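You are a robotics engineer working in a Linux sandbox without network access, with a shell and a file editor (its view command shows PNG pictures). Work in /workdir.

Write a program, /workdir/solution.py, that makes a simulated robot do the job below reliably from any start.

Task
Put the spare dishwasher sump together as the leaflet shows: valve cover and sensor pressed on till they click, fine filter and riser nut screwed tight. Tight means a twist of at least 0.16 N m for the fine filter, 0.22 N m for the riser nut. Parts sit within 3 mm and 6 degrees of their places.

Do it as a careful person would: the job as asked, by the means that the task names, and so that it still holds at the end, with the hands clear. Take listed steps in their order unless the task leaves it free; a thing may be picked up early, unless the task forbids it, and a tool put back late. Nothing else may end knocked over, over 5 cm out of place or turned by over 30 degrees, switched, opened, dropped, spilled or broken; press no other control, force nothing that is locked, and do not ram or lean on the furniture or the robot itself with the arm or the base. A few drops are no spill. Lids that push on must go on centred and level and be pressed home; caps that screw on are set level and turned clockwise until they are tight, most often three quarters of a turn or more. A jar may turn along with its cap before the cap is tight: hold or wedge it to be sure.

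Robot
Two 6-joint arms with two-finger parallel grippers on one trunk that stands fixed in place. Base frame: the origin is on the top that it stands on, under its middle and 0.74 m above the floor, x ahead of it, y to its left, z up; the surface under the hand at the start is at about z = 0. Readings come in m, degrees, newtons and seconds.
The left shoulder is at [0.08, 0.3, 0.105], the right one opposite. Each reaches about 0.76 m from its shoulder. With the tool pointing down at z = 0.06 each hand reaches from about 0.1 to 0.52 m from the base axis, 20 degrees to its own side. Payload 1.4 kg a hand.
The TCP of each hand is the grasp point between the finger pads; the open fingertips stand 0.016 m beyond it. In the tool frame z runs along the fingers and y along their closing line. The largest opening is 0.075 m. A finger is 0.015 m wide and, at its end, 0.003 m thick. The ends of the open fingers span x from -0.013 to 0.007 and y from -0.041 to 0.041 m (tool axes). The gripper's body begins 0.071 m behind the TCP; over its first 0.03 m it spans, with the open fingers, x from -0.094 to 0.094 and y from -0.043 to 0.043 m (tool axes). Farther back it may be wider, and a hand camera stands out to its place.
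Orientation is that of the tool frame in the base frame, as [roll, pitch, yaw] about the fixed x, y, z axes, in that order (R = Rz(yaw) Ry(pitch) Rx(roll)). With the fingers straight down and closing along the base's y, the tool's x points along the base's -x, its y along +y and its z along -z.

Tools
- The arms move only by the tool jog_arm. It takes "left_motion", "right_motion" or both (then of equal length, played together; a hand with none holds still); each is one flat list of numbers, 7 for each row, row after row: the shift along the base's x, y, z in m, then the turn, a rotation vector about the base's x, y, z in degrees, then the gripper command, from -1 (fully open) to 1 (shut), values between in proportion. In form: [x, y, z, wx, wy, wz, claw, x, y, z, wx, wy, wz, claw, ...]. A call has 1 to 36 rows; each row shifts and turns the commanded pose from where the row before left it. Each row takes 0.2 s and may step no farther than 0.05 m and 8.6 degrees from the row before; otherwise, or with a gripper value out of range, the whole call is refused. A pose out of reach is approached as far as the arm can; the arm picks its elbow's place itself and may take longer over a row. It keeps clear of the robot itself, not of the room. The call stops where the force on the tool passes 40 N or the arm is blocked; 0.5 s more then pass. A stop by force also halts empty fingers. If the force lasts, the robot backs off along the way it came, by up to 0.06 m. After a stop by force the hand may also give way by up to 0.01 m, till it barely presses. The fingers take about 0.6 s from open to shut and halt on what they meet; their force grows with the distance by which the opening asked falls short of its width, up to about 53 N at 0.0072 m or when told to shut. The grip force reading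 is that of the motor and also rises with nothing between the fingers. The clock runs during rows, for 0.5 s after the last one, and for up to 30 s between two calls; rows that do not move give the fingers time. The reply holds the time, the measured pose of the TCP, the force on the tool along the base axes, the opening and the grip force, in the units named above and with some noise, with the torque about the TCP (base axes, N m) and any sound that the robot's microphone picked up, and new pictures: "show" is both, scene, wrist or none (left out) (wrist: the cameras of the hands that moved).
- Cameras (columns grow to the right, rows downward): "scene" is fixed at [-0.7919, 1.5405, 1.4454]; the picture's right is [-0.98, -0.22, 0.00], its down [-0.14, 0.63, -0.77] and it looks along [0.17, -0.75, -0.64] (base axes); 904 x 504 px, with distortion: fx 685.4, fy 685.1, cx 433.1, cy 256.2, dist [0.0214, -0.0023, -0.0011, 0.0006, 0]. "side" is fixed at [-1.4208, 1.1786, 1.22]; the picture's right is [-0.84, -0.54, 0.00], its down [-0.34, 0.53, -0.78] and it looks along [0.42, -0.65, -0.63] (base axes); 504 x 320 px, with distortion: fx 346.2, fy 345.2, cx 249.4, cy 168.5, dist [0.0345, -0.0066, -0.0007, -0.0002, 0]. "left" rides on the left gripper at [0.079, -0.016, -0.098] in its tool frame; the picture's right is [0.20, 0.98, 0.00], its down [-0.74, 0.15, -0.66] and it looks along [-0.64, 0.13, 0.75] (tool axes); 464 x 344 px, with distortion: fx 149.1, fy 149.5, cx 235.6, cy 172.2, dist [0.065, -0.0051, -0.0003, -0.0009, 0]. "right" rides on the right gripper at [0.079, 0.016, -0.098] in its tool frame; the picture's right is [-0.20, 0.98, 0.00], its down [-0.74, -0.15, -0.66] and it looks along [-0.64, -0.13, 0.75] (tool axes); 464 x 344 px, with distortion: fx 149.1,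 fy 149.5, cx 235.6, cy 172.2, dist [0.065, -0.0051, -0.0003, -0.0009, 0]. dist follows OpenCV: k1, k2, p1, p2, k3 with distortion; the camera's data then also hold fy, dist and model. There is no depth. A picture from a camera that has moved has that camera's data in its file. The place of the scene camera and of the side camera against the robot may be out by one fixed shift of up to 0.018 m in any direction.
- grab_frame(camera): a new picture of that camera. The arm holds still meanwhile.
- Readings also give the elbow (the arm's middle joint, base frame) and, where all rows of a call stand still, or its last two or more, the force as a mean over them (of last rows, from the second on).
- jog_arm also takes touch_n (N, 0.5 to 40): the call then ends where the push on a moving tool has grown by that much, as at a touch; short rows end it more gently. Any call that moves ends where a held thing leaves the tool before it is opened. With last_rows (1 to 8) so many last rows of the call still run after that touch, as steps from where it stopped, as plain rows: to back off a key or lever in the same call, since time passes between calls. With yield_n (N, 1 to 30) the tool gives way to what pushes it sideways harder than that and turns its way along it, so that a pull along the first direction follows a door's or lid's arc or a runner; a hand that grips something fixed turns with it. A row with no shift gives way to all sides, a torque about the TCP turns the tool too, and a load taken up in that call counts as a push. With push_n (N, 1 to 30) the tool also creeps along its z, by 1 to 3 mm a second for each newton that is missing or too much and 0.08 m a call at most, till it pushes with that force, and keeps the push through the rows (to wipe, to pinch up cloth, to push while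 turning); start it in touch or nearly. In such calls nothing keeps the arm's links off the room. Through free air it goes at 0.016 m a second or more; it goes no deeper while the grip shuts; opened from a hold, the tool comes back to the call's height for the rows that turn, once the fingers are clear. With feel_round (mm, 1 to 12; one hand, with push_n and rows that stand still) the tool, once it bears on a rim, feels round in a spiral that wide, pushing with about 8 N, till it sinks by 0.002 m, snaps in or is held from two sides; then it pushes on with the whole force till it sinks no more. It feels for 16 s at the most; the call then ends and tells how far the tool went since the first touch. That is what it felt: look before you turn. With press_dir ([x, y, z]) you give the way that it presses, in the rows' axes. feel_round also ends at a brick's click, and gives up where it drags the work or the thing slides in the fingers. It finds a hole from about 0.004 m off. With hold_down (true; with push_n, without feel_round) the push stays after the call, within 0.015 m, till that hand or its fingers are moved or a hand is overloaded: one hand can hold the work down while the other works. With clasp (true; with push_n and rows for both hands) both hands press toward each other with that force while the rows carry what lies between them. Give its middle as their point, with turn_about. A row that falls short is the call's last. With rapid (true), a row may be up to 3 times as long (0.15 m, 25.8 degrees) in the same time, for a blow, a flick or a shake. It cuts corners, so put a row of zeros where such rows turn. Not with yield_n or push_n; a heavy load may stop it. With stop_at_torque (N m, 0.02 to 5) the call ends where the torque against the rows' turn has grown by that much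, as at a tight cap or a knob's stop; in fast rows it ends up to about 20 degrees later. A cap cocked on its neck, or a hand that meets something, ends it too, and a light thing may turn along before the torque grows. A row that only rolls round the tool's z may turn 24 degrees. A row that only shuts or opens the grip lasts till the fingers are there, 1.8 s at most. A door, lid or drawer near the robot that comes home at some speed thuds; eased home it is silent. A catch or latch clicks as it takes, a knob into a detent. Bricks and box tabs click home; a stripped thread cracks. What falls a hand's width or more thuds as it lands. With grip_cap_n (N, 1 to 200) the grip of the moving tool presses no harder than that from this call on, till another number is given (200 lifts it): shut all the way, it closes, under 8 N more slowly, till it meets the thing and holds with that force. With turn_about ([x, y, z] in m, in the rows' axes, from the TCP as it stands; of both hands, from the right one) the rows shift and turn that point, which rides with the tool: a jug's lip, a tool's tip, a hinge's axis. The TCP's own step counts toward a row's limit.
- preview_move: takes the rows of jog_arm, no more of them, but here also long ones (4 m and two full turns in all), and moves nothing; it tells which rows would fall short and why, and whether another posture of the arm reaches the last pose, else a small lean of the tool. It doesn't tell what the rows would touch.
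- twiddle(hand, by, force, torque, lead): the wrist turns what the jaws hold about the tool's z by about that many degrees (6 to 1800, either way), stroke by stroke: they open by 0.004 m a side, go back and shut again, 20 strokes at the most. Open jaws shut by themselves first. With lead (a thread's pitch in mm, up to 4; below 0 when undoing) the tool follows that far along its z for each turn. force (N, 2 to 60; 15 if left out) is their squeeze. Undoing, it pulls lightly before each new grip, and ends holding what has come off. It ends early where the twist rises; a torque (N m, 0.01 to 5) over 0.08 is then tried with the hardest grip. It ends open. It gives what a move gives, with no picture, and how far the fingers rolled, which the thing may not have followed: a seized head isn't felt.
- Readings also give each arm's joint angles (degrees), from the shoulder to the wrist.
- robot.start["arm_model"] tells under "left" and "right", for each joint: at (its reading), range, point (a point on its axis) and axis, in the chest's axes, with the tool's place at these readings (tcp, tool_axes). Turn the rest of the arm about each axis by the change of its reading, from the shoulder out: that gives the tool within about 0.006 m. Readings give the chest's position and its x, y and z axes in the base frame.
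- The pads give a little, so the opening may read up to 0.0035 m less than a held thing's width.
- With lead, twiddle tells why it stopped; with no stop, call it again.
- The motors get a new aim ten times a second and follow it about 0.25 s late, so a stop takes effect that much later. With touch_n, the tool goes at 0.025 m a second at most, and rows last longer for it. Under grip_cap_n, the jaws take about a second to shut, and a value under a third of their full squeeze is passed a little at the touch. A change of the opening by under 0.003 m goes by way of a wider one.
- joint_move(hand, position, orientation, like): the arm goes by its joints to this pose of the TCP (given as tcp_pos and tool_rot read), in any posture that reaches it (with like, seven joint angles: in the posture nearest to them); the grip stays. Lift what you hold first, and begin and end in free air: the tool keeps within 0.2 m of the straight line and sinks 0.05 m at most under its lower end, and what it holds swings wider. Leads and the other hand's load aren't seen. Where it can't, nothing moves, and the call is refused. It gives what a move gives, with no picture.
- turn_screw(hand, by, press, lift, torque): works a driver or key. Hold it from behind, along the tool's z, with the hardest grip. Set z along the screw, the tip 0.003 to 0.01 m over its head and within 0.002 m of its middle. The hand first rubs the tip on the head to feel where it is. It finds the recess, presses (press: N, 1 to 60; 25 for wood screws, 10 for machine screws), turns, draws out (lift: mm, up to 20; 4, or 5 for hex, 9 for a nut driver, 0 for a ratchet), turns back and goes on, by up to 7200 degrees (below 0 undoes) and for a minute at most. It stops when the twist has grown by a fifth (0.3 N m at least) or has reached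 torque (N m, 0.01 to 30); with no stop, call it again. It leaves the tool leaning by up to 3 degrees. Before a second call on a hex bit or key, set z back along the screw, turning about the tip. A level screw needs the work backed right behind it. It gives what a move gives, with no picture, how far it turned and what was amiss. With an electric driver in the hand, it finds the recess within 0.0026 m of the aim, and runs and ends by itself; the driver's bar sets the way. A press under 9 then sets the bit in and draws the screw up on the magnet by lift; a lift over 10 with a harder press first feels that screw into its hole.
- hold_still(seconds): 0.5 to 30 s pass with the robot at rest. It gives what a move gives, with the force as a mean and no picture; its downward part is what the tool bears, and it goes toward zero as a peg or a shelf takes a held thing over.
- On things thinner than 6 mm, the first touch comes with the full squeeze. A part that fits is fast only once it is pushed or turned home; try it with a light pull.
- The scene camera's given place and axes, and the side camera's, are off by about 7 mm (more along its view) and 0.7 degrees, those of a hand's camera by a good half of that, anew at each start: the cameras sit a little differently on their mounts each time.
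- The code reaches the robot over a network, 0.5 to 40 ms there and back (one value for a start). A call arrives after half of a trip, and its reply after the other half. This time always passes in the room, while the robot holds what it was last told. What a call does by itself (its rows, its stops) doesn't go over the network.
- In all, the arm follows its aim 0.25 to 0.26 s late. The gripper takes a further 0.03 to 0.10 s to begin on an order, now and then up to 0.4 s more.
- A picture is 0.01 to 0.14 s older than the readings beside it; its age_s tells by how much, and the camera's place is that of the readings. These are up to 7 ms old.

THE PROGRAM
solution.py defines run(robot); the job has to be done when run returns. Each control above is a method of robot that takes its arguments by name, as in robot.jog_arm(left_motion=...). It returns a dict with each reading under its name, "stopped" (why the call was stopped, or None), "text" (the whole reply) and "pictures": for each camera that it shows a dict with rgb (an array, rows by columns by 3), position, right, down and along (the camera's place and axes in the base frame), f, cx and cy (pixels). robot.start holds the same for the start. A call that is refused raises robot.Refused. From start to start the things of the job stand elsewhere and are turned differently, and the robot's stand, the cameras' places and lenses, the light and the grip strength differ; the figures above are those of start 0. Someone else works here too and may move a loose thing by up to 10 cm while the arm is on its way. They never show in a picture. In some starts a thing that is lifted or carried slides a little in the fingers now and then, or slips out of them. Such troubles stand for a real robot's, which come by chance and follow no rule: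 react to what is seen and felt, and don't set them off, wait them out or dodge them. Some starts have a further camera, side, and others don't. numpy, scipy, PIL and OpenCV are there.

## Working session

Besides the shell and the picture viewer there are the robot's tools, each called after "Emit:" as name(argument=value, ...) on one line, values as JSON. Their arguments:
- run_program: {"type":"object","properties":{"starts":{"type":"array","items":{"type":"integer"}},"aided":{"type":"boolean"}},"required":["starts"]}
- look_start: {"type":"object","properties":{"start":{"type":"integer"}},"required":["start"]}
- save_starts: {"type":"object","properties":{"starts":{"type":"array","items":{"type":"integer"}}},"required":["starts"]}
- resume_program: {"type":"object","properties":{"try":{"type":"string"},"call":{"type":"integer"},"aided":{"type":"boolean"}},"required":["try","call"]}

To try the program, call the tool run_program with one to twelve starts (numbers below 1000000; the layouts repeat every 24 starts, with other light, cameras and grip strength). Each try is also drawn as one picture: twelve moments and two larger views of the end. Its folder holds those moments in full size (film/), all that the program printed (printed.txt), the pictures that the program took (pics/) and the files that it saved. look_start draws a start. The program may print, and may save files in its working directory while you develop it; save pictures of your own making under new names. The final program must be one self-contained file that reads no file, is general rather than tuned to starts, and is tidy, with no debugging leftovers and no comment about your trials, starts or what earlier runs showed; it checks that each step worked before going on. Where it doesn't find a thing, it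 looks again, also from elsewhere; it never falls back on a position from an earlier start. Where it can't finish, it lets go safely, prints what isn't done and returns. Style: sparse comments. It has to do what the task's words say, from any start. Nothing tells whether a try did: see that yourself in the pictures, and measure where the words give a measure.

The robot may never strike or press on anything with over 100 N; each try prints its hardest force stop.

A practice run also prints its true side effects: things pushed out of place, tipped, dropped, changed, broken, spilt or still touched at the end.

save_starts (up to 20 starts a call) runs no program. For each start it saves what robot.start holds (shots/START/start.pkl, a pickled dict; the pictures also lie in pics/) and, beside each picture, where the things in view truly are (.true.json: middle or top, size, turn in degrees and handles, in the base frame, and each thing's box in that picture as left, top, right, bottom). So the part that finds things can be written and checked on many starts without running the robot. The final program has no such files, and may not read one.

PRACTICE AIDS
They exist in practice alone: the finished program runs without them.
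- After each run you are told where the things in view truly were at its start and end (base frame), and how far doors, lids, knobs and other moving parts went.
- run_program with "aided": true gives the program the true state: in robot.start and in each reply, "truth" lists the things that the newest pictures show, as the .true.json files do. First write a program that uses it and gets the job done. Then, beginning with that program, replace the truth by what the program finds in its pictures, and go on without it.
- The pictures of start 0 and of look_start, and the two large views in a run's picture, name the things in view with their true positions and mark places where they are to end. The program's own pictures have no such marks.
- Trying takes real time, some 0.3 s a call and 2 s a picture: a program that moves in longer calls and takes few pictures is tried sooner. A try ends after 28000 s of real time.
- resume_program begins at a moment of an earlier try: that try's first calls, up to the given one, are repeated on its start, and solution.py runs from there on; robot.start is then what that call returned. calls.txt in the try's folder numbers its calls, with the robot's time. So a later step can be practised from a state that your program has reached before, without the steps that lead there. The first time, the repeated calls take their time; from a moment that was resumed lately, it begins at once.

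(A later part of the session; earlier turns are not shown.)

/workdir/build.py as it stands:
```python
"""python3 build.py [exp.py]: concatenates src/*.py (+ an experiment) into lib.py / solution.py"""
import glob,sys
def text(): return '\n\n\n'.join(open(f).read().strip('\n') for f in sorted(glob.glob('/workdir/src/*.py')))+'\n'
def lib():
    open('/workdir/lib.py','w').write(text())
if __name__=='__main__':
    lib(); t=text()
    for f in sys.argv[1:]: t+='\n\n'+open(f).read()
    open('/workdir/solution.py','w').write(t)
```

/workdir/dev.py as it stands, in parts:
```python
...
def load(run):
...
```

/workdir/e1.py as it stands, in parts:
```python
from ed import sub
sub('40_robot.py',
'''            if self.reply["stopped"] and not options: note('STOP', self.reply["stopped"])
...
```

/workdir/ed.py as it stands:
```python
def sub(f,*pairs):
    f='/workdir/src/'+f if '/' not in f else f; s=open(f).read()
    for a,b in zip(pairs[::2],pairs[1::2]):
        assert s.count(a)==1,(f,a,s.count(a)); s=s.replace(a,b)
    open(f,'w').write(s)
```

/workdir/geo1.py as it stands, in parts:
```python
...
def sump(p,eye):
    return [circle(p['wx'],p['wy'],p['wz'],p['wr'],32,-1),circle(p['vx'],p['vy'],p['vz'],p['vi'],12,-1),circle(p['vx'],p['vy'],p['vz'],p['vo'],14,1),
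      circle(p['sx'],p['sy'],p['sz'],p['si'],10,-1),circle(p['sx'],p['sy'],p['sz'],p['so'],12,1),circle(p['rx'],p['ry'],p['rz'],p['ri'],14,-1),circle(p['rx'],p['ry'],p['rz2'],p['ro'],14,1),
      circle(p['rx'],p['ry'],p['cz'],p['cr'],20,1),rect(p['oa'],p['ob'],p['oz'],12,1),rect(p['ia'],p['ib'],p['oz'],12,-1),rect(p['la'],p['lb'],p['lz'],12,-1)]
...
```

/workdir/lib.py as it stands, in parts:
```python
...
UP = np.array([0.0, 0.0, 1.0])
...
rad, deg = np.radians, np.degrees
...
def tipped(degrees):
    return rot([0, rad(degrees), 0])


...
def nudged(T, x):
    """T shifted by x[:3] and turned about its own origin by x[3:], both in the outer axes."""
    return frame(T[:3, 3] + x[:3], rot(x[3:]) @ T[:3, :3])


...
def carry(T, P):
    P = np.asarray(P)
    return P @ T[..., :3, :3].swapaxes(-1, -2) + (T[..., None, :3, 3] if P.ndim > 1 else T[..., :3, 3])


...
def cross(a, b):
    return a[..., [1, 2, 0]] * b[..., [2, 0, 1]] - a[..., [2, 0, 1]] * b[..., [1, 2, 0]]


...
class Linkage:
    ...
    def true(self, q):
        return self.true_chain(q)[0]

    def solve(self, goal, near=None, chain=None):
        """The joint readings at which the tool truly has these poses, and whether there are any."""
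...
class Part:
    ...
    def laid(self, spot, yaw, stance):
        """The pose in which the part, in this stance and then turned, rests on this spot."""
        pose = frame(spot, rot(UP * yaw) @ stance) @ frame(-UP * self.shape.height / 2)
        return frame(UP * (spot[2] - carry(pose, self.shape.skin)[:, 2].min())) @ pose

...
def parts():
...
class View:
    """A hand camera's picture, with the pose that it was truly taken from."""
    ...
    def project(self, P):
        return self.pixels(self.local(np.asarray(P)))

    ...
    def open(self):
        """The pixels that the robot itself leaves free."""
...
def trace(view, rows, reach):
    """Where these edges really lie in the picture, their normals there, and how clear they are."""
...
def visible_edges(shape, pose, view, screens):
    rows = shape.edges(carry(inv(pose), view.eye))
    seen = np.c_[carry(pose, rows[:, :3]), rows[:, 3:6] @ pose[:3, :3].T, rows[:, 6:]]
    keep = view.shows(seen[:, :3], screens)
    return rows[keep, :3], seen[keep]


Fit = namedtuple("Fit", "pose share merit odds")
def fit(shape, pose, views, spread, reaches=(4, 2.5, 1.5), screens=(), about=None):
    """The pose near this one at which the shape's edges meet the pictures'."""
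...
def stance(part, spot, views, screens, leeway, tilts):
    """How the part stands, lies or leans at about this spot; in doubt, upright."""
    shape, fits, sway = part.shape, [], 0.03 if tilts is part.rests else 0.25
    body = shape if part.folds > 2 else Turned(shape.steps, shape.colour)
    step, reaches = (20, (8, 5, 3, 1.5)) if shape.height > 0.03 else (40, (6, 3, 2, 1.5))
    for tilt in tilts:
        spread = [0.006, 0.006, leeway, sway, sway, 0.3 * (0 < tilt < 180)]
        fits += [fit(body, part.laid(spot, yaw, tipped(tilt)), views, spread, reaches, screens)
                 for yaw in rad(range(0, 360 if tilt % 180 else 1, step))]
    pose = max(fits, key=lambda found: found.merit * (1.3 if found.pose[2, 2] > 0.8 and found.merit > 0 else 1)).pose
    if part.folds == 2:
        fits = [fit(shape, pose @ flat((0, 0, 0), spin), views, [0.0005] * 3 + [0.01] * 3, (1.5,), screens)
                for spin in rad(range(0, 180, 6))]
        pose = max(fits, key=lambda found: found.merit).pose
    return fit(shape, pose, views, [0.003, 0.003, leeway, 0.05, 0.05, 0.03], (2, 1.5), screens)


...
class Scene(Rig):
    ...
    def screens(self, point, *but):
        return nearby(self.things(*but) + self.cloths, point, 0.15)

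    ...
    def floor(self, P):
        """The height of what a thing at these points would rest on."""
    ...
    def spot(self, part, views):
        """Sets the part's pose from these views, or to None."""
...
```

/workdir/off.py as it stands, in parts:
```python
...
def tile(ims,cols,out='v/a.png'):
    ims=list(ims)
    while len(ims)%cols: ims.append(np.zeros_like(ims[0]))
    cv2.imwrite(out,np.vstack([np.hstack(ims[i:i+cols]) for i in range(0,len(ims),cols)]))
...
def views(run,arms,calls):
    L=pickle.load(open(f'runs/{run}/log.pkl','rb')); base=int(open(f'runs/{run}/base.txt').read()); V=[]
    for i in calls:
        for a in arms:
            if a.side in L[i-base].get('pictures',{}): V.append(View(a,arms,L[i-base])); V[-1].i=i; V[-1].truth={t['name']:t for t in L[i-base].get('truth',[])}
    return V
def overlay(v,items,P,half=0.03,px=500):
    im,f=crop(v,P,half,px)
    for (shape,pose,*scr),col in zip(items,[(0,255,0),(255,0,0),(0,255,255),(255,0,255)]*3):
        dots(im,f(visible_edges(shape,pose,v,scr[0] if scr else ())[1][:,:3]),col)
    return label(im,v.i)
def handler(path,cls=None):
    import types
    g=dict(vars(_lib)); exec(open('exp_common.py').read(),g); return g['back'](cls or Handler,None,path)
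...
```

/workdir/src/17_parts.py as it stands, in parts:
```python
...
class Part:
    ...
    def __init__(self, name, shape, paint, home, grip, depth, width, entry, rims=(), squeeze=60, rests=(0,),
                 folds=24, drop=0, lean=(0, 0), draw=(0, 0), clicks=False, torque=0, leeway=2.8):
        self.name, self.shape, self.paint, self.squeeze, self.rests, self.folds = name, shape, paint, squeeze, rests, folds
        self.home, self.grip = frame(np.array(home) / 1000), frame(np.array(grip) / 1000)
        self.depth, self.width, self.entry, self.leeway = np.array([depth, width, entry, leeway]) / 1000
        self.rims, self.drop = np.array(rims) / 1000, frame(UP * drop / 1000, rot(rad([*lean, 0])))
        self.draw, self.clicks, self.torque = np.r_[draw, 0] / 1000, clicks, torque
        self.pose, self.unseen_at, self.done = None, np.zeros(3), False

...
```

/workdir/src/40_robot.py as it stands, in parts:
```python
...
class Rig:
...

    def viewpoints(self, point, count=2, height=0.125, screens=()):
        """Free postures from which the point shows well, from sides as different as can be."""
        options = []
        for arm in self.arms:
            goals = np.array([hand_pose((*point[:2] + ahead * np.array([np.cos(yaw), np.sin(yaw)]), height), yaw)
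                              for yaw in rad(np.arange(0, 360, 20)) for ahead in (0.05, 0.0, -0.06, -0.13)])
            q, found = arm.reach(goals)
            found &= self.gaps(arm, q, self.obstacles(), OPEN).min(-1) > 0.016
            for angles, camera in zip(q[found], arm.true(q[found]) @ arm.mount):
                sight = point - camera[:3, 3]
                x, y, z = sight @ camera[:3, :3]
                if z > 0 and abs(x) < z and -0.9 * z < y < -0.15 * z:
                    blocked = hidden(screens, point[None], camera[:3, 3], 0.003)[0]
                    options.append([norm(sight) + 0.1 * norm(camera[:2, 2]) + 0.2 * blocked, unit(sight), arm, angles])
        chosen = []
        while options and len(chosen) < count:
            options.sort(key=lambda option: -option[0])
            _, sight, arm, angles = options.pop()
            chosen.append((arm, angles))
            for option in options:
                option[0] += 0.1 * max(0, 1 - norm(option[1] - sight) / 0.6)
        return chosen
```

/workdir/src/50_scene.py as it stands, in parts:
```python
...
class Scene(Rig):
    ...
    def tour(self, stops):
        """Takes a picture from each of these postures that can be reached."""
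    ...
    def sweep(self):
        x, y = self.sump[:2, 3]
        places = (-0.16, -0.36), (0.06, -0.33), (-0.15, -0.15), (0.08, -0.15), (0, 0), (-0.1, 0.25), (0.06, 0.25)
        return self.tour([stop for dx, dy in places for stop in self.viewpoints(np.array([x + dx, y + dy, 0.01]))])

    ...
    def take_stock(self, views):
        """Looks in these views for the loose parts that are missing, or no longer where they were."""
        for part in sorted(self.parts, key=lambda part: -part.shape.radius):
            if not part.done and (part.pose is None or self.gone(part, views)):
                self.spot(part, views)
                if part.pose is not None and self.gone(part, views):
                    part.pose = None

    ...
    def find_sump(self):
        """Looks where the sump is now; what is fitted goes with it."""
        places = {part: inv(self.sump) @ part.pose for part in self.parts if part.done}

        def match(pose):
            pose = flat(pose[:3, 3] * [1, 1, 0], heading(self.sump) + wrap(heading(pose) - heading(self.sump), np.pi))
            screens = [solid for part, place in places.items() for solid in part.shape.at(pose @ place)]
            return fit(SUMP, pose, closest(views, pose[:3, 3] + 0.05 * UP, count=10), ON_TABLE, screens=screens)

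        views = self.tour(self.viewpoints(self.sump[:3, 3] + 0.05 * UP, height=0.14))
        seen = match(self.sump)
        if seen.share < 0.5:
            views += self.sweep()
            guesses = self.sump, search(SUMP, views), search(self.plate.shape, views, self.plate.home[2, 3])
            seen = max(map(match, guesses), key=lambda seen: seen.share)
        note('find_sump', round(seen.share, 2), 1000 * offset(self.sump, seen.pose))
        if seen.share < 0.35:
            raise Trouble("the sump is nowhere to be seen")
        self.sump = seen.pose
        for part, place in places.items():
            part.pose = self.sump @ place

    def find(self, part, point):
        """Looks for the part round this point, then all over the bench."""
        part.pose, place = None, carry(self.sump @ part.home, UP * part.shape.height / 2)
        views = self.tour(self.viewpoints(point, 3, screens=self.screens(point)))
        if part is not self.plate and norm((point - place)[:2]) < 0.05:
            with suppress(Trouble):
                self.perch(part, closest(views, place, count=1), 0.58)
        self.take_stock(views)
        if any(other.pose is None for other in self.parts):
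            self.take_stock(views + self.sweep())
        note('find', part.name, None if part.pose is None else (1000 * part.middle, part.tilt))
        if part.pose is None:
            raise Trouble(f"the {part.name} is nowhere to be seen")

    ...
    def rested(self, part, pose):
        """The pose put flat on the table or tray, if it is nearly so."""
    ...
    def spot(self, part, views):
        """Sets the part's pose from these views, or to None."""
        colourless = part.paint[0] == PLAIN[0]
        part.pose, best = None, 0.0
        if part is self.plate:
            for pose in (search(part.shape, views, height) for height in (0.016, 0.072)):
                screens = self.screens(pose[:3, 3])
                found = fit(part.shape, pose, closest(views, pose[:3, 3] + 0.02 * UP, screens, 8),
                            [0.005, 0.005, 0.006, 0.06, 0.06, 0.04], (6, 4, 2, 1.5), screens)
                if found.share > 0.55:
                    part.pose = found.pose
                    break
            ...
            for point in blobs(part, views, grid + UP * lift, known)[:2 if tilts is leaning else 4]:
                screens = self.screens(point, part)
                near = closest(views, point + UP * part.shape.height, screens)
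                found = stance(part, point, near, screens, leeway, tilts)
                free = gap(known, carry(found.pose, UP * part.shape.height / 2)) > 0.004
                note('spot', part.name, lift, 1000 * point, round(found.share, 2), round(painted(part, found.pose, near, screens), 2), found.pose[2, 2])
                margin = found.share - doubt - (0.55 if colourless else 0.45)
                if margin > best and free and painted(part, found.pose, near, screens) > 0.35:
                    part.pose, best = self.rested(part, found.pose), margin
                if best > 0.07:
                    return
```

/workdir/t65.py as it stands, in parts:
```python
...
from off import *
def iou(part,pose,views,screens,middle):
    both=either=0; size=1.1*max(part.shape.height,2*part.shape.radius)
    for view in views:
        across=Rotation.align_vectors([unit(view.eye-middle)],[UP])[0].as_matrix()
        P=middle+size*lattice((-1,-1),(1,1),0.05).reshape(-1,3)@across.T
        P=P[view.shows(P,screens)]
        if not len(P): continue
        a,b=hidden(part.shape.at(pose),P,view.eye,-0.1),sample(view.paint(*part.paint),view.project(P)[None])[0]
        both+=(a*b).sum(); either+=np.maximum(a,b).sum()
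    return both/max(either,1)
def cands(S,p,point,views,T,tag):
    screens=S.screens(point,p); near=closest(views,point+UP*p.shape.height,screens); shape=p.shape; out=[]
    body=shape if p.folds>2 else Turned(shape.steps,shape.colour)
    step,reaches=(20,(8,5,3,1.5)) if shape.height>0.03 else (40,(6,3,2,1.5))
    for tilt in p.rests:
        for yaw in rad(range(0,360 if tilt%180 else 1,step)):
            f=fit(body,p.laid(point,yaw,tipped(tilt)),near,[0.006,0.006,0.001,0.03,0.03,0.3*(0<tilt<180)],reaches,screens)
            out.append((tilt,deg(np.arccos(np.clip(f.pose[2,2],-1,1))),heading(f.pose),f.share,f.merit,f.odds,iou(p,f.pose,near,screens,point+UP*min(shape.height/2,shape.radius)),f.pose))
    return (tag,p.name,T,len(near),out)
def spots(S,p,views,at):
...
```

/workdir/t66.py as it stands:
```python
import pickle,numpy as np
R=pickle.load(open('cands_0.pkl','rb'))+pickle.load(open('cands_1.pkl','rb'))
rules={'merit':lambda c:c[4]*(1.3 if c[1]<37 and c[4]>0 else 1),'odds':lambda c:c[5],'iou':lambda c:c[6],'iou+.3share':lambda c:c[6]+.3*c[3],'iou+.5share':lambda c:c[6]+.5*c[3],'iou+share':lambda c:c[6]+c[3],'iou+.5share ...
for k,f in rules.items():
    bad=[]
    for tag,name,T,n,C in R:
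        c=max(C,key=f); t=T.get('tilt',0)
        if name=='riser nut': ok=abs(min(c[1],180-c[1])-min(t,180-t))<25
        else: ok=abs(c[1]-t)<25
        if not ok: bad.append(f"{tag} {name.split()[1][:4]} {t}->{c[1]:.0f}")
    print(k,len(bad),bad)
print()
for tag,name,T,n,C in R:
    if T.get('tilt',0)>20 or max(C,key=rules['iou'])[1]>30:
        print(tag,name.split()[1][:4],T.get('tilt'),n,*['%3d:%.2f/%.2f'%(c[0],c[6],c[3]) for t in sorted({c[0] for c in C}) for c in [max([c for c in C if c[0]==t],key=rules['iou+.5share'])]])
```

```bash
cd /workdir && python3 - <<'E'
s=open('t65.py').read()
s=s.replace("iou(p,f.pose,near,screens,point+UP*min(shape.height/2,shape.radius)),f.pose))","0,f.pose))")
s=s.replace("    return (tag,p.name,T,len(near),out)","""    top=[c for t in p.rests for c in sorted([c for c in out if c[0]==t],key=lambda c:-c[4])[:4]]; res=[]
    for c in top:
        F=[fit(body,c[7],[v],[0.0012]*3+[0.02]*3,(2.5,1.5),screens) for v in near]; F=[f for f in F if f.merit>-np.inf]
        res.append(c[:6]+(sum(f.merit for f in F),sum(f.odds for f in F),np.mean([f.share for f in F])))
    return (tag,p.name,T,len(near),res)""")
s=s.replace("cands_{","cands2_{")
open('t67.py','w').write(s)
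s=open('t66.py').read().replace('cands_','cands2_')
a=s.index('rules='); b=s.index('for k,f')
s=s[:a]+"up=lambda c,x:x*(1.3 if c[1]<37 and x>0 else 1)\nrules={'merit':lambda c:up(c,c[4]),'each':lambda c:up(c,c[6]),'odds':lambda c:c[7],'upodds':lambda c:up(c,c[7]),'share':lambda c:c[8]}\n"+s[b:]
s=s.replace("or max(C,key=rules['iou'])[1]>30","").replace("rules['iou+.5share']","rules['each']").replace("'%3d:%.2f/%.2f'%(c[0],c[6],c[3])","'%3d:%4.0f/%4.0f/%4.0f/%.2f'%(c[0],c[4],c[6],c[7],c[8])")
open('t68.py','w').write(s)
E
(timeout 570 python3 t67.py 0 & timeout 570 python3 t67.py 1; wait) 2>&1 | tail; python3 t68.py
```

```text
numpy/_core/fromnumeric.py:3860: RuntimeWarning: Mean of empty slice.
  return _methods._mean(a, axis=axis, dtype=dtype,
numpy/_core/_methods.py:144: RuntimeWarning: invalid value encountered in scalar divide
  ret = ret.dtype.type(ret / rcount)
58
117
merit 3 ['032_start100@118 sens 90->178', '032_start100@151 sens 90->178', '032_start100@196 sens 90->179']
each 5 ['025_start34@472 cove 15->89', '032_start100@118 sens 90->178', '032_start100@128 sens 90->178', '032_start100@151 sens 90->178', '032_start100@196 sens 90->179']
odds 5 ['025_start34@472 cove 15->89', '032_start100@118 sens 90->178', '032_start100@151 sens 90->178', '032_start100@196 sens 90->179', '032_start106@152 cove 0->91']
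upodds 3 ['032_start100@118 sens 90->178', '032_start100@151 sens 90->178', '032_start100@196 sens 90->179']
share 31 ['025_start33@254 sens 0->179', '025_start33@276 sens 90->178', '025_start33@276 sens 90->179', '025_start34@472 cove 15->89', '027_start57@158 sens 0->178', '027_start57@168 sens 0->179', '027_start62@148 sens 0->178', '029_start77@100 sens 0->179', '030_start88@139 sens 0->179', '032_start100@118 sens 90->178', '032_start100@128 sens 90->178', '032_start100@151 sens 90->178', '032_start100@196 sens 90->179', '032_start100@232 sens 90->179', '032_start100@254 sens 0->179', '032_start105@130 sens 0->179', 'L0 sens 0->180', 'L1 sens 0->179', 'L3 sens 0->179', 'L5 sens 0->179', 'L7 sens 0->179', 'L8 sens 0->179', 'L10 sens 0->178', 'L12 sens 0->179', 'L13 sens 0->178', 'L15 sens 0->179', 'L16 sens 90->179', 'L17 sens 0->178', 'L18 sens 0->177', 'L22 sens 0->179', 'L23 sens 0->177']

025_start28@127 sens 90 3   0:  -4/  -1/  26/0.39  90: 107/ 105/ 175/0.84 180:  27/  30/  60/0.64
025_start33@110 sens 180 3   0:  29/  33/  72/0.58  90:  31/  38/  87/0.59 180:  58/  58/  99/0.90
025_start33@130 sens 180 3   0:   1/  27/  67/0.55  90:  20/  25/  61/0.55 180:  49/  50/  90/0.85
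025_start33@150 sens 180 3   0:  20/  31/  70/0.57  90:  29/  43/  87/0.61 180:  49/  55/  96/0.85
025_start33@170 sens 180 3   0:  16/  25/  65/0.53  90:  24/  28/  71/0.54 180:  51/  51/  92/0.85
025_start33@202 sens 180 2   0:  15/  17/  48/0.53  90:   3/  17/  43/0.51 180:  37/  39/  73/0.87
025_start33@226 sens 90 3   0:  -4/  -1/  33/0.39  90:  46/  62/ 107/0.78 180:  29/  39/  75/0.73
025_start33@276 sens 90 3   0:  11/  12/  47/0.46  90:  50/  60/ 123/0.65 180:  40/  40/  75/0.72
025_start33@276 sens 90 3   0:   7/  11/  44/0.46  90:  55/  62/ 120/0.67 180:  30/  32/  62/0.70
027_start52@117 sens 90 3   0: -19/  -6/  20/0.37  90:  51/  61/ 116/0.69 180:  17/  25/  52/0.60
027_start52@139 sens 90 3   0: -18/  -9/  15/0.35  90:  39/  63/ 123/0.66 180:  10/  25/  49/0.60
027_start52@147 sens 90 3   0: -13/ -15/  13/0.32  90:  93/ 101/ 166/0.84 180:  31/  39/  64/0.72
027_start52@177 sens 90 3   0:  -3/  -4/  23/0.37  90:  42/  67/ 114/0.77 180:  25/  24/  52/0.60
027_start52@264 sens 90 3   0: -14/  -9/  15/0.35  90:  47/  56/ 105/0.69 180:  25/  30/  56/0.65
027_start52@291 sens 90 3   0:  -6/   4/  31/0.42  90:  66/  89/ 138/0.85 180:  16/  20/  44/0.60
027_start52@322 sens 90 3   0:   1/  -1/  27/0.39  90:  52/  61/ 111/0.71 180:   9/  18/  45/0.55
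027_start52@322 sens 90 3   0:  -5/   6/  30/0.46  90:  63/  76/ 124/0.79 180:  21/  21/  48/0.62
027_start57@111 sens 180 3   0:  14/  19/  57/0.50  90:  17/  25/  57/0.53 180:  53/  55/ 102/0.84
027_start57@135 sens 90 3   0:   5/   6/  38/0.42  90:  98/ 108/ 181/0.90 180:  26/  37/  70/0.68
027_start62@125 sens 90 3   0: -10/  -7/  19/0.37  90:  51/  54/  99/0.72 180:  23/  22/  48/0.65
028_start52@120 sens 90 3   0: -10/   0/  26/0.41  90:  51/  68/ 121/0.72 180:  27/  39/  75/0.69
028_start52@143 sens 90 3   0:  -9/  -4/  23/0.37  90:  55/  70/ 115/0.77 180:  25/  34/  60/0.69
028_start52@479 stra 80 1   0:   4/   5/  21/0.46  79:  32/  35/  63/0.83 143:  10/   9/  26/0.52 180: -11/ -11/  -3/0.26
028_start52@586 stra 80 1   0:   8/   9/  25/0.51  79:  29/  28/  58/0.74 143:  10/   9/  25/0.51 180:  -9/  -9/  -1/0.27
028_start68@122 sens 90 3   0:  -3/   7/  40/0.44  90:  76/  82/ 139/0.89 180:  27/  30/  60/0.68
028_start68@144 sens 90 3   0:  -1/  11/  40/0.46  90:  57/  84/ 147/0.79 180:  19/  37/  70/0.69
028_start68@233 sens 90 3   0: -14/ -14/  20/0.34  90: 107/ 125/ 209/1.00 180:  38/  38/  84/0.61
028_start68@255 sens 90 3   0: -15/ -10/  25/0.35  90:  88/  92/ 163/0.82 180:  20/  29/  59/0.63
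030_start88@118 sens 90 3   0: -10/   3/  32/0.41  90:  68/  82/ 142/0.76 180:   4/  16/  44/0.53
032_start100@118 sens 90 3   0: -13/  -6/  20/0.37  90:  -9/   9/  32/0.43 180:  18/  29/  54/0.64
032_start100@128 sens 90 3   0: -18/ -20/   5/0.29  90:   5/   7/  33/0.43 180:   4/  12/  33/0.50
032_start100@151 sens 90 3   0:  -4/  -1/  30/0.40  90:  11/  19/  54/0.49 180:  16/  29/  58/0.63
032_start100@174 sens 90 2   0: -25/ -21/  -6/0.25  90:  23/  32/  60/0.64 180:  -3/  -0/  14/0.40
032_start100@196 sens 90 3   0:  -4/   1/  29/0.41  90:  -4/  12/  43/0.45 180:  19/  18/  47/0.54
032_start100@206 sens 90 3   0: -22/ -11/   9/0.34  90:  36/  35/  66/0.55 180:   1/  13/  38/0.51
032_start100@232 sens 90 3   0: -26/ -15/   6/0.32  90:  18/  28/  63/0.52 180:   8/  19/  44/0.56
032_start105@109 sens 90 3   0: -11/  13/  45/0.46  90: 113/ 109/ 191/0.87 180:  36/  43/  80/0.73
L4 sens 90 6   0: -25/  -4/  51/0.39  90: 118/ 131/ 245/0.74 180:   0/  12/  61/0.45
L9 sens 180 6   0:  20/  20/  93/0.45  90:   0/  17/  86/0.43 180:  95/  86/ 152/0.74
L14 sens 90 6   0: -35/  -5/  60/0.39  90: 157/ 163/ 286/0.84 180:  29/  44/ 106/0.56
L16 sens 90 6   0: -33/ -10/  47/0.37  90:  59/  66/ 152/0.58 180:  54/  63/ 130/0.65
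L20 sens 90 6   0: -23/  -2/  44/0.39  90:  77/  90/ 175/0.61 180:  50/  52/ 115/0.60
```

```bash
cd /workdir && cat > t69.py <<'E'
from off import *
R=[r for r in pickle.load(open('cands_0.pkl','rb')) if r[0] in ('032_start100@118','032_start100@196')]; ims=[]
for tag,name,T,n,C in R:
    run,st=tag.split('@'); st=int(st); S=handler(f'runs/{run}/state_{st}.pkl',Job); V=views(run,S.arms,range(st-8,st+1))[-3:]; p=S.parts[2]
    print(tag,T,[v.arm.side for v in V])
    for c in C: print('  ',c[0],round(c[1]),round(deg(np.arctan2(c[7][1,2],c[7][0,2]))),'%.2f %.0f %.0f'%c[3:6],1000*carry(c[7],UP*0.0095))
    c=max([c for c in C if c[0]==90],key=lambda c:c[4])
    ims+=[overlay(v,[(p.shape,c[7])],carry(c[7],UP*0.0095),0.02,400) for v in V]
tile(ims,3)
E
python3 t69.py
```

```text
032_start100@118 {'name': 'water sensor', 'centre': [0.253, 0.002, 0.012], 'size': [0.016, 0.016, 0.019], 'yaw': -169.0, 'tilt': 90, 'foot_top_z': [0.002, 0.021]} ['right', 'left', 'left']
   0 0 -46 0.33 -13 12 [260.3  -0.9  12.8]
   90 90 -1 0.30 -23 0 [258.6  -1.3  13.4]
   90 91 30 0.38 -6 25 [257.8  -2.   12.8]
   90 92 85 0.35 -12 15 [260.8  -0.6  11.4]
   90 90 128 0.33 -15 8 [260.3  -1.1  11.9]
   90 90 141 0.27 -28 -10 [260.3  -1.1  12.1]
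   90 90 -160 0.30 -20 3 [263.4  -0.4  12.6]
   90 91 -111 0.24 -32 -12 [261.1   0.1  11.2]
   90 89 -80 0.36 -9 19 [260.4   0.3  12. ]
   90 90 -55 0.27 -26 -3 [259.6  -0.2  11.8]
   180 178 131 0.55 18 42 [260.8  -2.   13.8]
032_start100@196 {'name': 'water sensor', 'centre': [0.251, 0.002, 0.012], 'size': [0.016, 0.016, 0.019], 'yaw': 25.0, 'tilt': 90, 'foot_top_z': [0.001, 0.023]} ['right', 'left', 'left']
   0 0 36 0.38 -4 25 [259.5   0.9  14.1]
   90 89 -13 0.24 -35 -17 [257.8   1.3  13. ]
   90 90 31 0.30 -24 5 [256.6  -0.4  12.3]
   90 90 100 0.29 -24 -4 [257.7   0.1  12.1]
   90 91 113 0.38 -4 25 [259.1  -0.5  11.7]
   90 90 165 0.22 -36 -20 [259.5   0.5  12.9]
   90 90 -154 0.27 -27 1 [261.3   1.7  12.1]
   90 89 -120 0.26 -29 -14 [260.3   2.6  13.4]
   90 90 -89 0.31 -17 8 [257.6   1.2  12.4]
   90 89 -31 0.33 -16 18 [258.5   2.1  13.3]
   180 179 66 0.55 19 44 [258.7   2.2  13.8]
```

View /workdir/v/a.png

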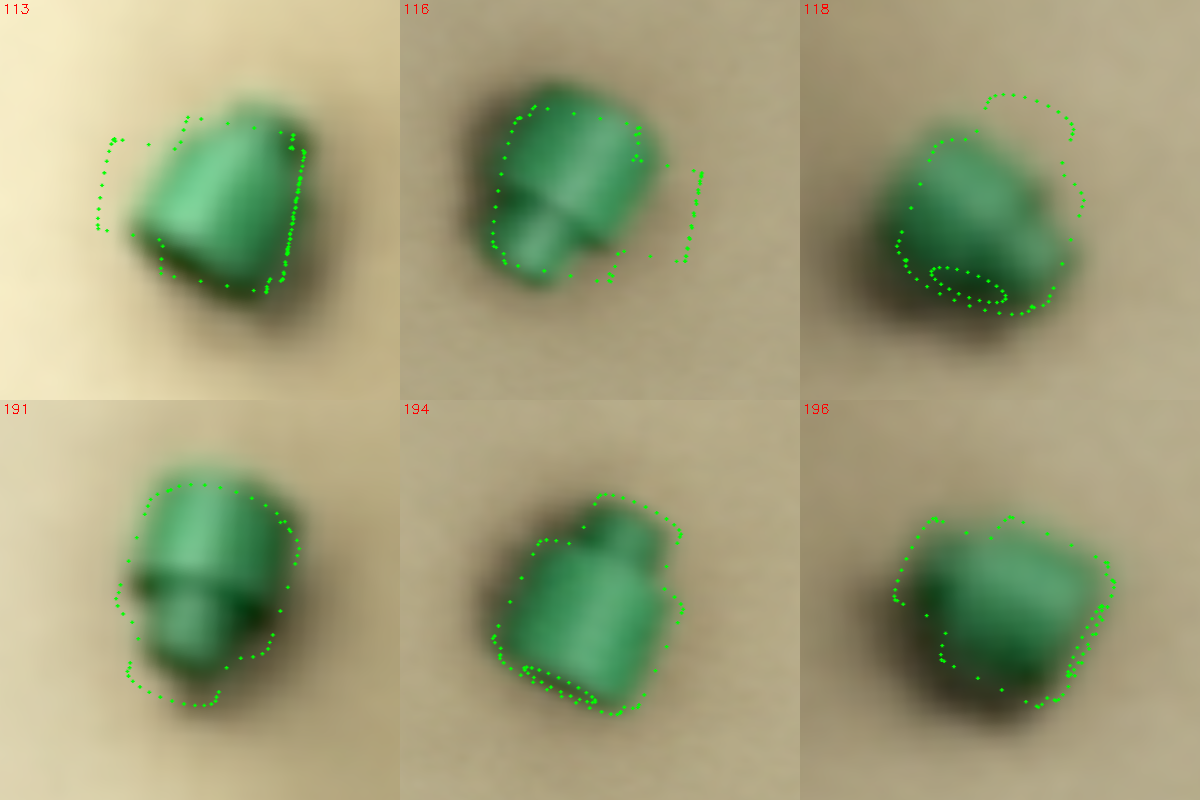

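```bash
cd /workdir && python3 - <<'E'
s=open('t65.py').read()
s=s.replace("def iou(","""def fit(shape, pose, views, spread, reaches=(4, 2.5, 1.5), screens=(), haze=float(sys.argv[2])):
    basis, x, start = np.kron(np.eye(2), pose[:3,:3]*0+np.eye(3)) * spread, np.zeros(7), pose
    for reach in reaches:
        marks = [(view, P, *trace(view, rows, reach)) for view in views
                 for P, rows in [visible_edges(shape, pose, view, screens)] if len(P)]
        if sum(len(mark[1]) for mark in marks) < 8:
            return Fit(pose, 0.0, -np.inf, -np.inf),0
        clear = np.concatenate([mark[-1] for mark in marks])
        for softness in (reach / 2, reach / 4, reach / 4):
            miss, J = [], []
            for view, P, target, normal, _ in marks:
                P = carry(pose, P)
                uv = view.project(P)
                slope = ((view.project(P + 1e-5 * np.eye(3)[:, None]) - uv) * normal).sum(-1).T / 1e-5
                miss.append(((uv - target) * normal).sum(1)+haze*x[6])
                J.append(np.c_[np.c_[slope, cross(P - pose[:3, 3], slope)] @ basis,np.full(len(P),haze)])
            miss, J = np.concatenate(miss), np.vstack(J)
            weighted = J.T * clear / (softness ** 2 + miss ** 2) / 2
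            x -= np.linalg.solve(weighted @ J + np.eye(7), weighted @ miss + x)
            pose = nudged(start, basis @ x[:6])
    met = (clear > 0.3) & (np.abs(miss) < 0.8)
    odds = (clear * np.log((0.64 + reach ** 2) / (0.64 + np.minimum(miss ** 2, reach ** 2)))).sum() - 0.4 * len(met) - x @ x
    return Fit(pose, met.mean(), met.sum() - 0.4 * len(met), odds),haze*x[6]
def iou(""")
s=s.replace("f=fit(body","f,b=fit(body").replace("iou(p,f.pose,near,screens,point+UP*min(shape.height/2,shape.radius)),f.pose))","b,f.pose))").replace("cands_{","cands3_{")
open('t70.py','w').write(s)
s=open('t68.py').read().replace('cands2_','cands3_')
s=s.replace("'each':lambda c:up(c,c[6]),'odds':lambda c:c[7],'upodds':lambda c:up(c,c[7]),'share':lambda c:c[8]","'each':lambda c:c[4],'upodds':lambda c:up(c,c[5])").replace("'%3d:%4.0f/%4.0f/%4.0f/%.2f'%(c[0],c[4],c[6],c[7],c[8])","'%3d:%4.0f/%.2f/%5.2f'%(c[0],c[4],c[3],c[6])")
open('t71.py','w').write(s)
E
(timeout 570 python3 t70.py 0 0.4 & timeout 570 python3 t70.py 1 0.4; wait) 2>&1 | tail; python3 t71.py | awk 'NR<5 || NR%2==0 || /start100/'
```

```text
58
117
merit 3 ['025_start34@472 cove 15->89', '032_start100@118 sens 90->178', '032_start100@196 sens 90->179']
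each 5 ['025_start34@472 cove 15->89', '032_start100@118 sens 90->178', '032_start100@196 sens 90->179', '032_start106@152 cove 0->178', 'L6 cove 0->174']
upodds 4 ['025_start33@150 sens 180->1', '032_start100@118 sens 90->178', '032_start100@196 sens 90->179', '032_start106@152 cove 0->178']

025_start33@110 sens 180 3   0:  30/0.56/ 0.35  90:  35/0.56/ 0.18 180:  52/0.85/ 0.27
025_start33@150 sens 180 3   0:  27/0.54/ 0.33  90:  40/0.57/ 0.11 180:  53/0.84/ 0.10
025_start33@202 sens 180 2   0:  14/0.52/ 0.02  90:  20/0.50/ 0.14 180:  37/0.85/-0.11
025_start33@276 sens 90 3   0:  12/0.46/ 0.12  90:  61/0.66/ 0.16 180:  31/0.65/-0.11
027_start52@117 sens 90 3   0: -12/0.34/ 0.40  90:  56/0.66/ 0.30 180:  18/0.55/ 0.25
027_start52@147 sens 90 3   0:  -2/0.39/ 0.47  90:  90/0.78/ 0.18 180:  38/0.71/ 0.33
027_start52@264 sens 90 3   0:  -9/0.35/ 0.30  90:  57/0.71/ 0.39 180:  27/0.64/ 0.23
027_start52@322 sens 90 3   0:   3/0.42/ 0.09  90:  56/0.68/ 0.40 180:  14/0.53/ 0.26
027_start57@111 sens 180 3   0:   9/0.45/ 0.38  90:  31/0.54/ 0.35 180:  61/0.88/ 0.33
027_start62@125 sens 90 3   0:  -5/0.37/ 0.18  90:  56/0.75/ 0.26 180:  17/0.58/-0.01
028_start52@143 sens 90 3   0:  -6/0.37/ 0.35  90:  61/0.72/ 0.26 180:  19/0.57/ 0.16
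028_start52@586 stra 80 1   0:   8/0.50/ 0.21  79:  30/0.77/ 0.24 143:  10/0.52/-0.04 180: -13/0.21/ 0.35
028_start68@144 sens 90 3   0:  -1/0.39/ 0.18  90:  61/0.69/ 0.09 180:  18/0.55/ 0.00
028_start68@255 sens 90 3   0: -15/0.33/ 0.26  90:  89/0.80/ 0.13 180:  18/0.54/ 0.34
032_start100@118 sens 90 3   0:  -7/0.36/ 0.30  90:  11/0.45/ 0.55 180:  20/0.57/ 0.07
032_start100@128 sens 90 3   0: -15/0.32/ 0.02  90:  12/0.46/ 0.54 180:   6/0.45/-0.05
032_start100@151 sens 90 3   0:   1/0.40/ 0.16  90:  18/0.48/ 0.48 180:  15/0.52/ 0.14
032_start100@174 sens 90 2   0: -23/0.24/ 0.37  90:  25/0.58/ 0.21 180:  -6/0.33/ 0.10
032_start100@196 sens 90 3   0:   0/0.40/ 0.18  90:   8/0.44/ 0.46 180:  25/0.60/ 0.30
032_start100@206 sens 90 3   0: -14/0.32/ 0.33  90:  40/0.57/ 0.40 180:  -2/0.39/ 0.37
032_start100@232 sens 90 3   0: -35/0.21/ 0.32  90:  18/0.48/ 0.36 180:   7/0.45/ 0.11
L4 sens 90 6   0: -26/0.33/ 0.23  90: 132/0.75/ 0.21 180:   6/0.42/ 0.35
L14 sens 90 6   0: -23/0.35/ 0.41  90: 170/0.86/ 0.22 180:  32/0.50/ 0.10
L20 sens 90 6   0: -22/0.34/ 0.32  90:  88/0.61/ 0.47 180:  37/0.54/ 0.35
```

```bash
cd /workdir && python3 - <<'E'
from ed import sub
sub('36_find.py','''    pose = max(fits, key=lambda found: found.merit * (1.3''','''    # a part on its head shows so plain an outline that a middling match means nothing
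    fits = [found for found in fits if found.pose[2, 2] > -0.9 or found.share > 0.65]
    pose = max(fits, key=lambda found: found.merit * (1.3''')
E
cat > t72.py <<'E'
from off import *
import lib; np.set_printoptions(precision=0)
for run,st,name,replies,T,U in pickle.load(open('finds.pkl','rb')):
    if not eval(sys.argv[1]): continue
    try: S=handler(f'runs/{run}/state_{st}.pkl',Job)
    except Exception as e: print(run,e); continue
    V=[View(a,S.arms,r) for r in replies for a in S.arms if a.side in r['pictures']]; p=[p for p in S.parts if p.name==name][0]; N=[]
    lib.note=lambda *a: N.append((a[2],round(a[4],2),round(a[6],1)))
    at=np.array(T['centre'])-(np.array(U['centre'])-carry(S.sump,[0.0155,0,0.041]))*[1,1,0]; S.spot(p,V)
    print(run,st,name,T.get('tilt'),None if p.pose is None else (1000*(p.middle-at),round(p.tilt)),[tuple(map(float,n)) for n in N][:6])
E
python3 t72.py "T.get('tilt')==180 or 'start100' in run"
```

```text
025_start33 110 water sensor 180 (array([ 0.6,  0.9, -0.5]), 180) [(0.0, 0.84, -1.0)]
025_start33 130 water sensor 180 (array([ 0.4,  0.9, -0.5]), 180) [(0.0, 0.83, -1.0)]
025_start33 150 water sensor 180 (array([ 1.8,  0.4, -0.5]), 180) [(0.0, 0.87, -1.0)]
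025_start33 170 water sensor 180 (array([ 0.4,  1.1, -0.5]), 180) [(0.0, 0.88, -1.0)]
025_start33 202 water sensor 180 (array([ 1.2,  1. , -0.5]), 180) [(0.0, 0.88, -1.0)]
027_start57 111 water sensor 180 (array([ 0.3,  0.4, -0.5]), 180) [(0.0, 0.83, -1.0)]
029_start72 409 coarse strainer 180 (array([ 0.1, -0.3, -0. ]), 180) [(0.0, 0.0, 1.0), (0.0, 0.88, -1.0)]
029_start72 421 coarse strainer 180 (array([ 1.6,  2.2, -0. ]), 180) [(0.0, 0.83, -1.0)]
029_start72 459 coarse strainer 180 (array([ 1.4,  1.4, -0. ]), 180) [(0.0, 0.0, 1.0), (0.0, 0.97, -1.0)]
029_start72 499 coarse strainer 180 (array([-0.9,  0.6, -0. ]), 180) [(0.0, 0.0, 1.0), (0.0, 0.94, -1.0)]
029_start72 557 coarse strainer 180 (array([-35.4, 437.6,  -0. ]), 180) [(0.0, 0.81, -1.0)]
029_start72 598 coarse strainer 180 (array([ -1.7, 552.1,  -0. ]), 180) [(0.0, 0.95, -1.0)]
032_start100 118 water sensor 90 (array([ 1.2, -0.4,  0.3]), 77) [(0.0, 0.39, -0.1), (0.01, 0.32, 1.0), (0.006, 0.58, 0.2), (0.025, 0.25, 0.0), (0.025, 0.0, 1.0)]
032_start100 128 water sensor 90 (array([ 1.2, -0.4,  0.3]), 78) [(0.0, 0.44, 0.0), (0.01, 0.45, 0.1), (0.006, 0.62, 0.2)]
032_start100 151 water sensor 90 None [(0.0, 0.4, 0.1), (0.01, 0.48, -0.1), (0.01, 0.0, 1.0), (0.006, 0.5, -0.8), (0.025, 0.32, -0.1), (0.025, 0.0, 1.0)]
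032_start100 174 water sensor 90 (array([0.4, 0.8, 0.2]), 86) [(0.0, 0.56, 0.1)]
032_start100 196 water sensor 90 None [(0.0, 0.38, 1.0), (0.01, 0.46, -0.1), (0.006, 0.48, 0.3), (0.025, 0.29, 0.0), (0.025, 0.0, 1.0), (0.025, 0.0, 1.0)]
032_start100 206 water sensor 90 (array([ 1.6, -0.2,  0.1]), 88) [(0.0, 0.53, 0.0)]
032_start100 232 water sensor 90 (array([1.8, 0.1, 0.4]), 93) [(0.0, 0.52, -0.1)]
032_start100 254 water sensor 0 (array([ 1.3,  0.6, -0.5]), 0) [(0.0, 0.6, 1.0)]
```

```bash
cd /workdir && cat > t73.py <<'E'
from off import *
import lib; np.set_printoptions(precision=1)
run='032_start100'; ims=[]
sts=sorted(int(s.split('_')[-1][:-4]) for s in glob.glob(f'runs/{run}/state_*.pkl'))
for n in (97,120,131,153,177,199,209,234):
    st=max(s for s in sts if s<n); S=handler(f'runs/{run}/state_{st}.pkl',Job); V=views(run,S.arms,[n]); p=S.parts[2]; at=p.middle*[1,1,0]; at[2]=S.floor(at)
    sc=S.screens(at,p); out=[]
    for tilt in (0,90,180):
        F=[fit(p.shape,p.laid(at,yaw,tipped(tilt)),V,[0.006,0.006,0.001,0.03,0.03,0.3*(0<tilt<180)],(6,3,2,1.5),sc) for yaw in rad(range(0,360 if tilt%180 else 1,20))]
        F.sort(key=lambda f:-f.merit); out+=['%d:%.2f/%.0f/%.0f'%(tilt,f.share,f.merit,deg(np.arctan2(f.pose[1,2],f.pose[0,2]))) for f in F[:3]]
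    f=stance(p,at,V,sc,0.001,p.rests); print(n,round(p.tilt),round(deg(np.arctan2(p.pose[1,2],p.pose[0,2]))),*out); ims.append(overlay(V[0],[(p.shape,f.pose)],carry(f.pose,UP*0.0095),0.02,300))
tile(ims,4)
E
python3 t73.py
```

```text
97 89 -110 0:0.21/-13/96 90:0.81/29/-112 90:0.74/24/-114 90:0.77/23/-106 180:0.56/6/-12
120 180 146 0:0.20/-16/157 90:0.66/24/-77 90:0.61/21/-77 90:0.62/16/-69 180:0.29/-6/120
131 78 -79 0:0.38/-2/-174 90:0.65/19/-78 90:0.61/16/-78 90:0.60/15/-80 180:0.69/13/-5
153 180 60 0:0.47/4/92 90:0.68/28/-170 90:0.62/21/-164 90:0.59/18/-163 180:0.63/10/-47
177 86 108 0:0.23/-14/-158 90:0.58/14/107 90:0.52/10/105 90:0.53/7/-43 180:0.30/-5/-5
199 180 41 0:0.16/-19/122 90:0.82/31/114 90:0.78/26/114 90:0.60/20/119 180:0.25/-8/172
209 88 113 0:0.36/-3/-89 90:0.81/23/118 90:0.78/21/113 90:0.74/19/114 180:0.66/13/173
234 93 106 0:0.30/-8/136 90:0.84/19/-75 90:0.82/16/-75 90:0.77/16/-71 180:0.54/8/-56
```

View /workdir/v/a.png

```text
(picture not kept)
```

```bash
cd /workdir && python3 - <<'E'
from ed import sub
sub('40_robot.py','def viewpoints(self, point, count=2, height=0.125, screens=()):','def viewpoints(self, point, count=2, heights=(0.125,), screens=()):',
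'''                              for yaw in rad(np.arange(0, 360, 20)) for ahead in (0.05, 0.0, -0.06, -0.13)])''',
'''                              for yaw, ahead, height in product(rad(range(0, 360, 20)), (0.05, 0.0, -0.06, -0.13), heights)])''')
sub('50_scene.py','self.viewpoints(self.sump[:3, 3] + 0.05 * UP, height=0.14)','self.viewpoints(self.sump[:3, 3] + 0.05 * UP, heights=[0.14])',
'''    def find(self, part, point):
        """Looks for the part round this point, then all over the bench."""''','''    def close_ups(self, part, point):
        near = min(0.125, 0.04 + 1.3 * max(part.shape.height, 2 * part.shape.radius))
        return self.tour(self.viewpoints(point, 3, {near, 0.125}, self.screens(point)))

    def find(self, part, point):
        """Looks for the part round this point, then all over the bench, then closely at the likeliest spot."""''',
'views = self.tour(self.viewpoints(point, 3, screens=self.screens(point)))','views = self.close_ups(part, point)',
'''            self.take_stock(views + self.sweep())
''','''            self.take_stock(views + self.sweep())
        if part.pose is None and part.glimpse is not None:
            self.take_stock(self.close_ups(part, part.glimpse))
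''',
'part.pose, best = None, 0.0','part.pose, part.glimpse, best = None, None, -1.0',
'''                    part.pose, best = self.rested(part, found.pose), margin
''','''                    part.pose, part.glimpse, best = self.rested(part, found.pose) if margin > 0 else None, point, margin
''')
sub('17_parts.py','self.pose, self.unseen_at, self.done = None, np.zeros(3), False','self.pose, self.glimpse, self.unseen_at, self.done = None, None, np.zeros(3), False')
E
cat > t74.py <<'E'
from off import *
np.set_printoptions(precision=0)
S=handler('runs/032_start100/state_118.pkl',Job); p=S.parts[2]; at=p.middle; p.pose=None
for pt in (at,np.array([0.145,0.043,0.008]),np.array([0.37,0.0,0.012]),carry(S.sump,[-0.03,-0.058,0.05])):
  for H in ({0.125},{0.065,0.125}):
    t0=time.time(); V=S.viewpoints(pt,3,H,S.screens(pt)); print(H,[(a.side[0],round(1000*a.true(q)[2,3]),round(1000*norm((a.true(q)@a.mount)[:3,3]-pt))) for a,q in V],round(time.time()-t0,1))
E
python3 t74.py; ./mk.sh
```

```text
{0.125} [('l', 125, 195), ('r', 125, 230), ('l', 125, 222)] 0.1
{0.065, 0.125} [('l', 65, 151), ('l', 65, 168), ('l', 65, 168)] 0.2
{0.125} [('l', 125, 215), ('l', 125, 227), ('l', 125, 227)] 0.1
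{0.065, 0.125} [('l', 65, 156), ('l', 65, 173), ('l', 65, 173)] 0.1
{0.125} [('l', 125, 191), ('r', 125, 231), ('r', 125, 222)] 0.2
{0.065, 0.125} [('l', 65, 152), ('r', 65, 177), ('l', 65, 142)] 0.4
{0.125} [('l', 125, 174), ('l', 125, 189), ('r', 125, 193)] 0.2
{0.065, 0.125} [('l', 65, 116), ('l', 125, 189), ('r', 125, 197)] 0.3
```

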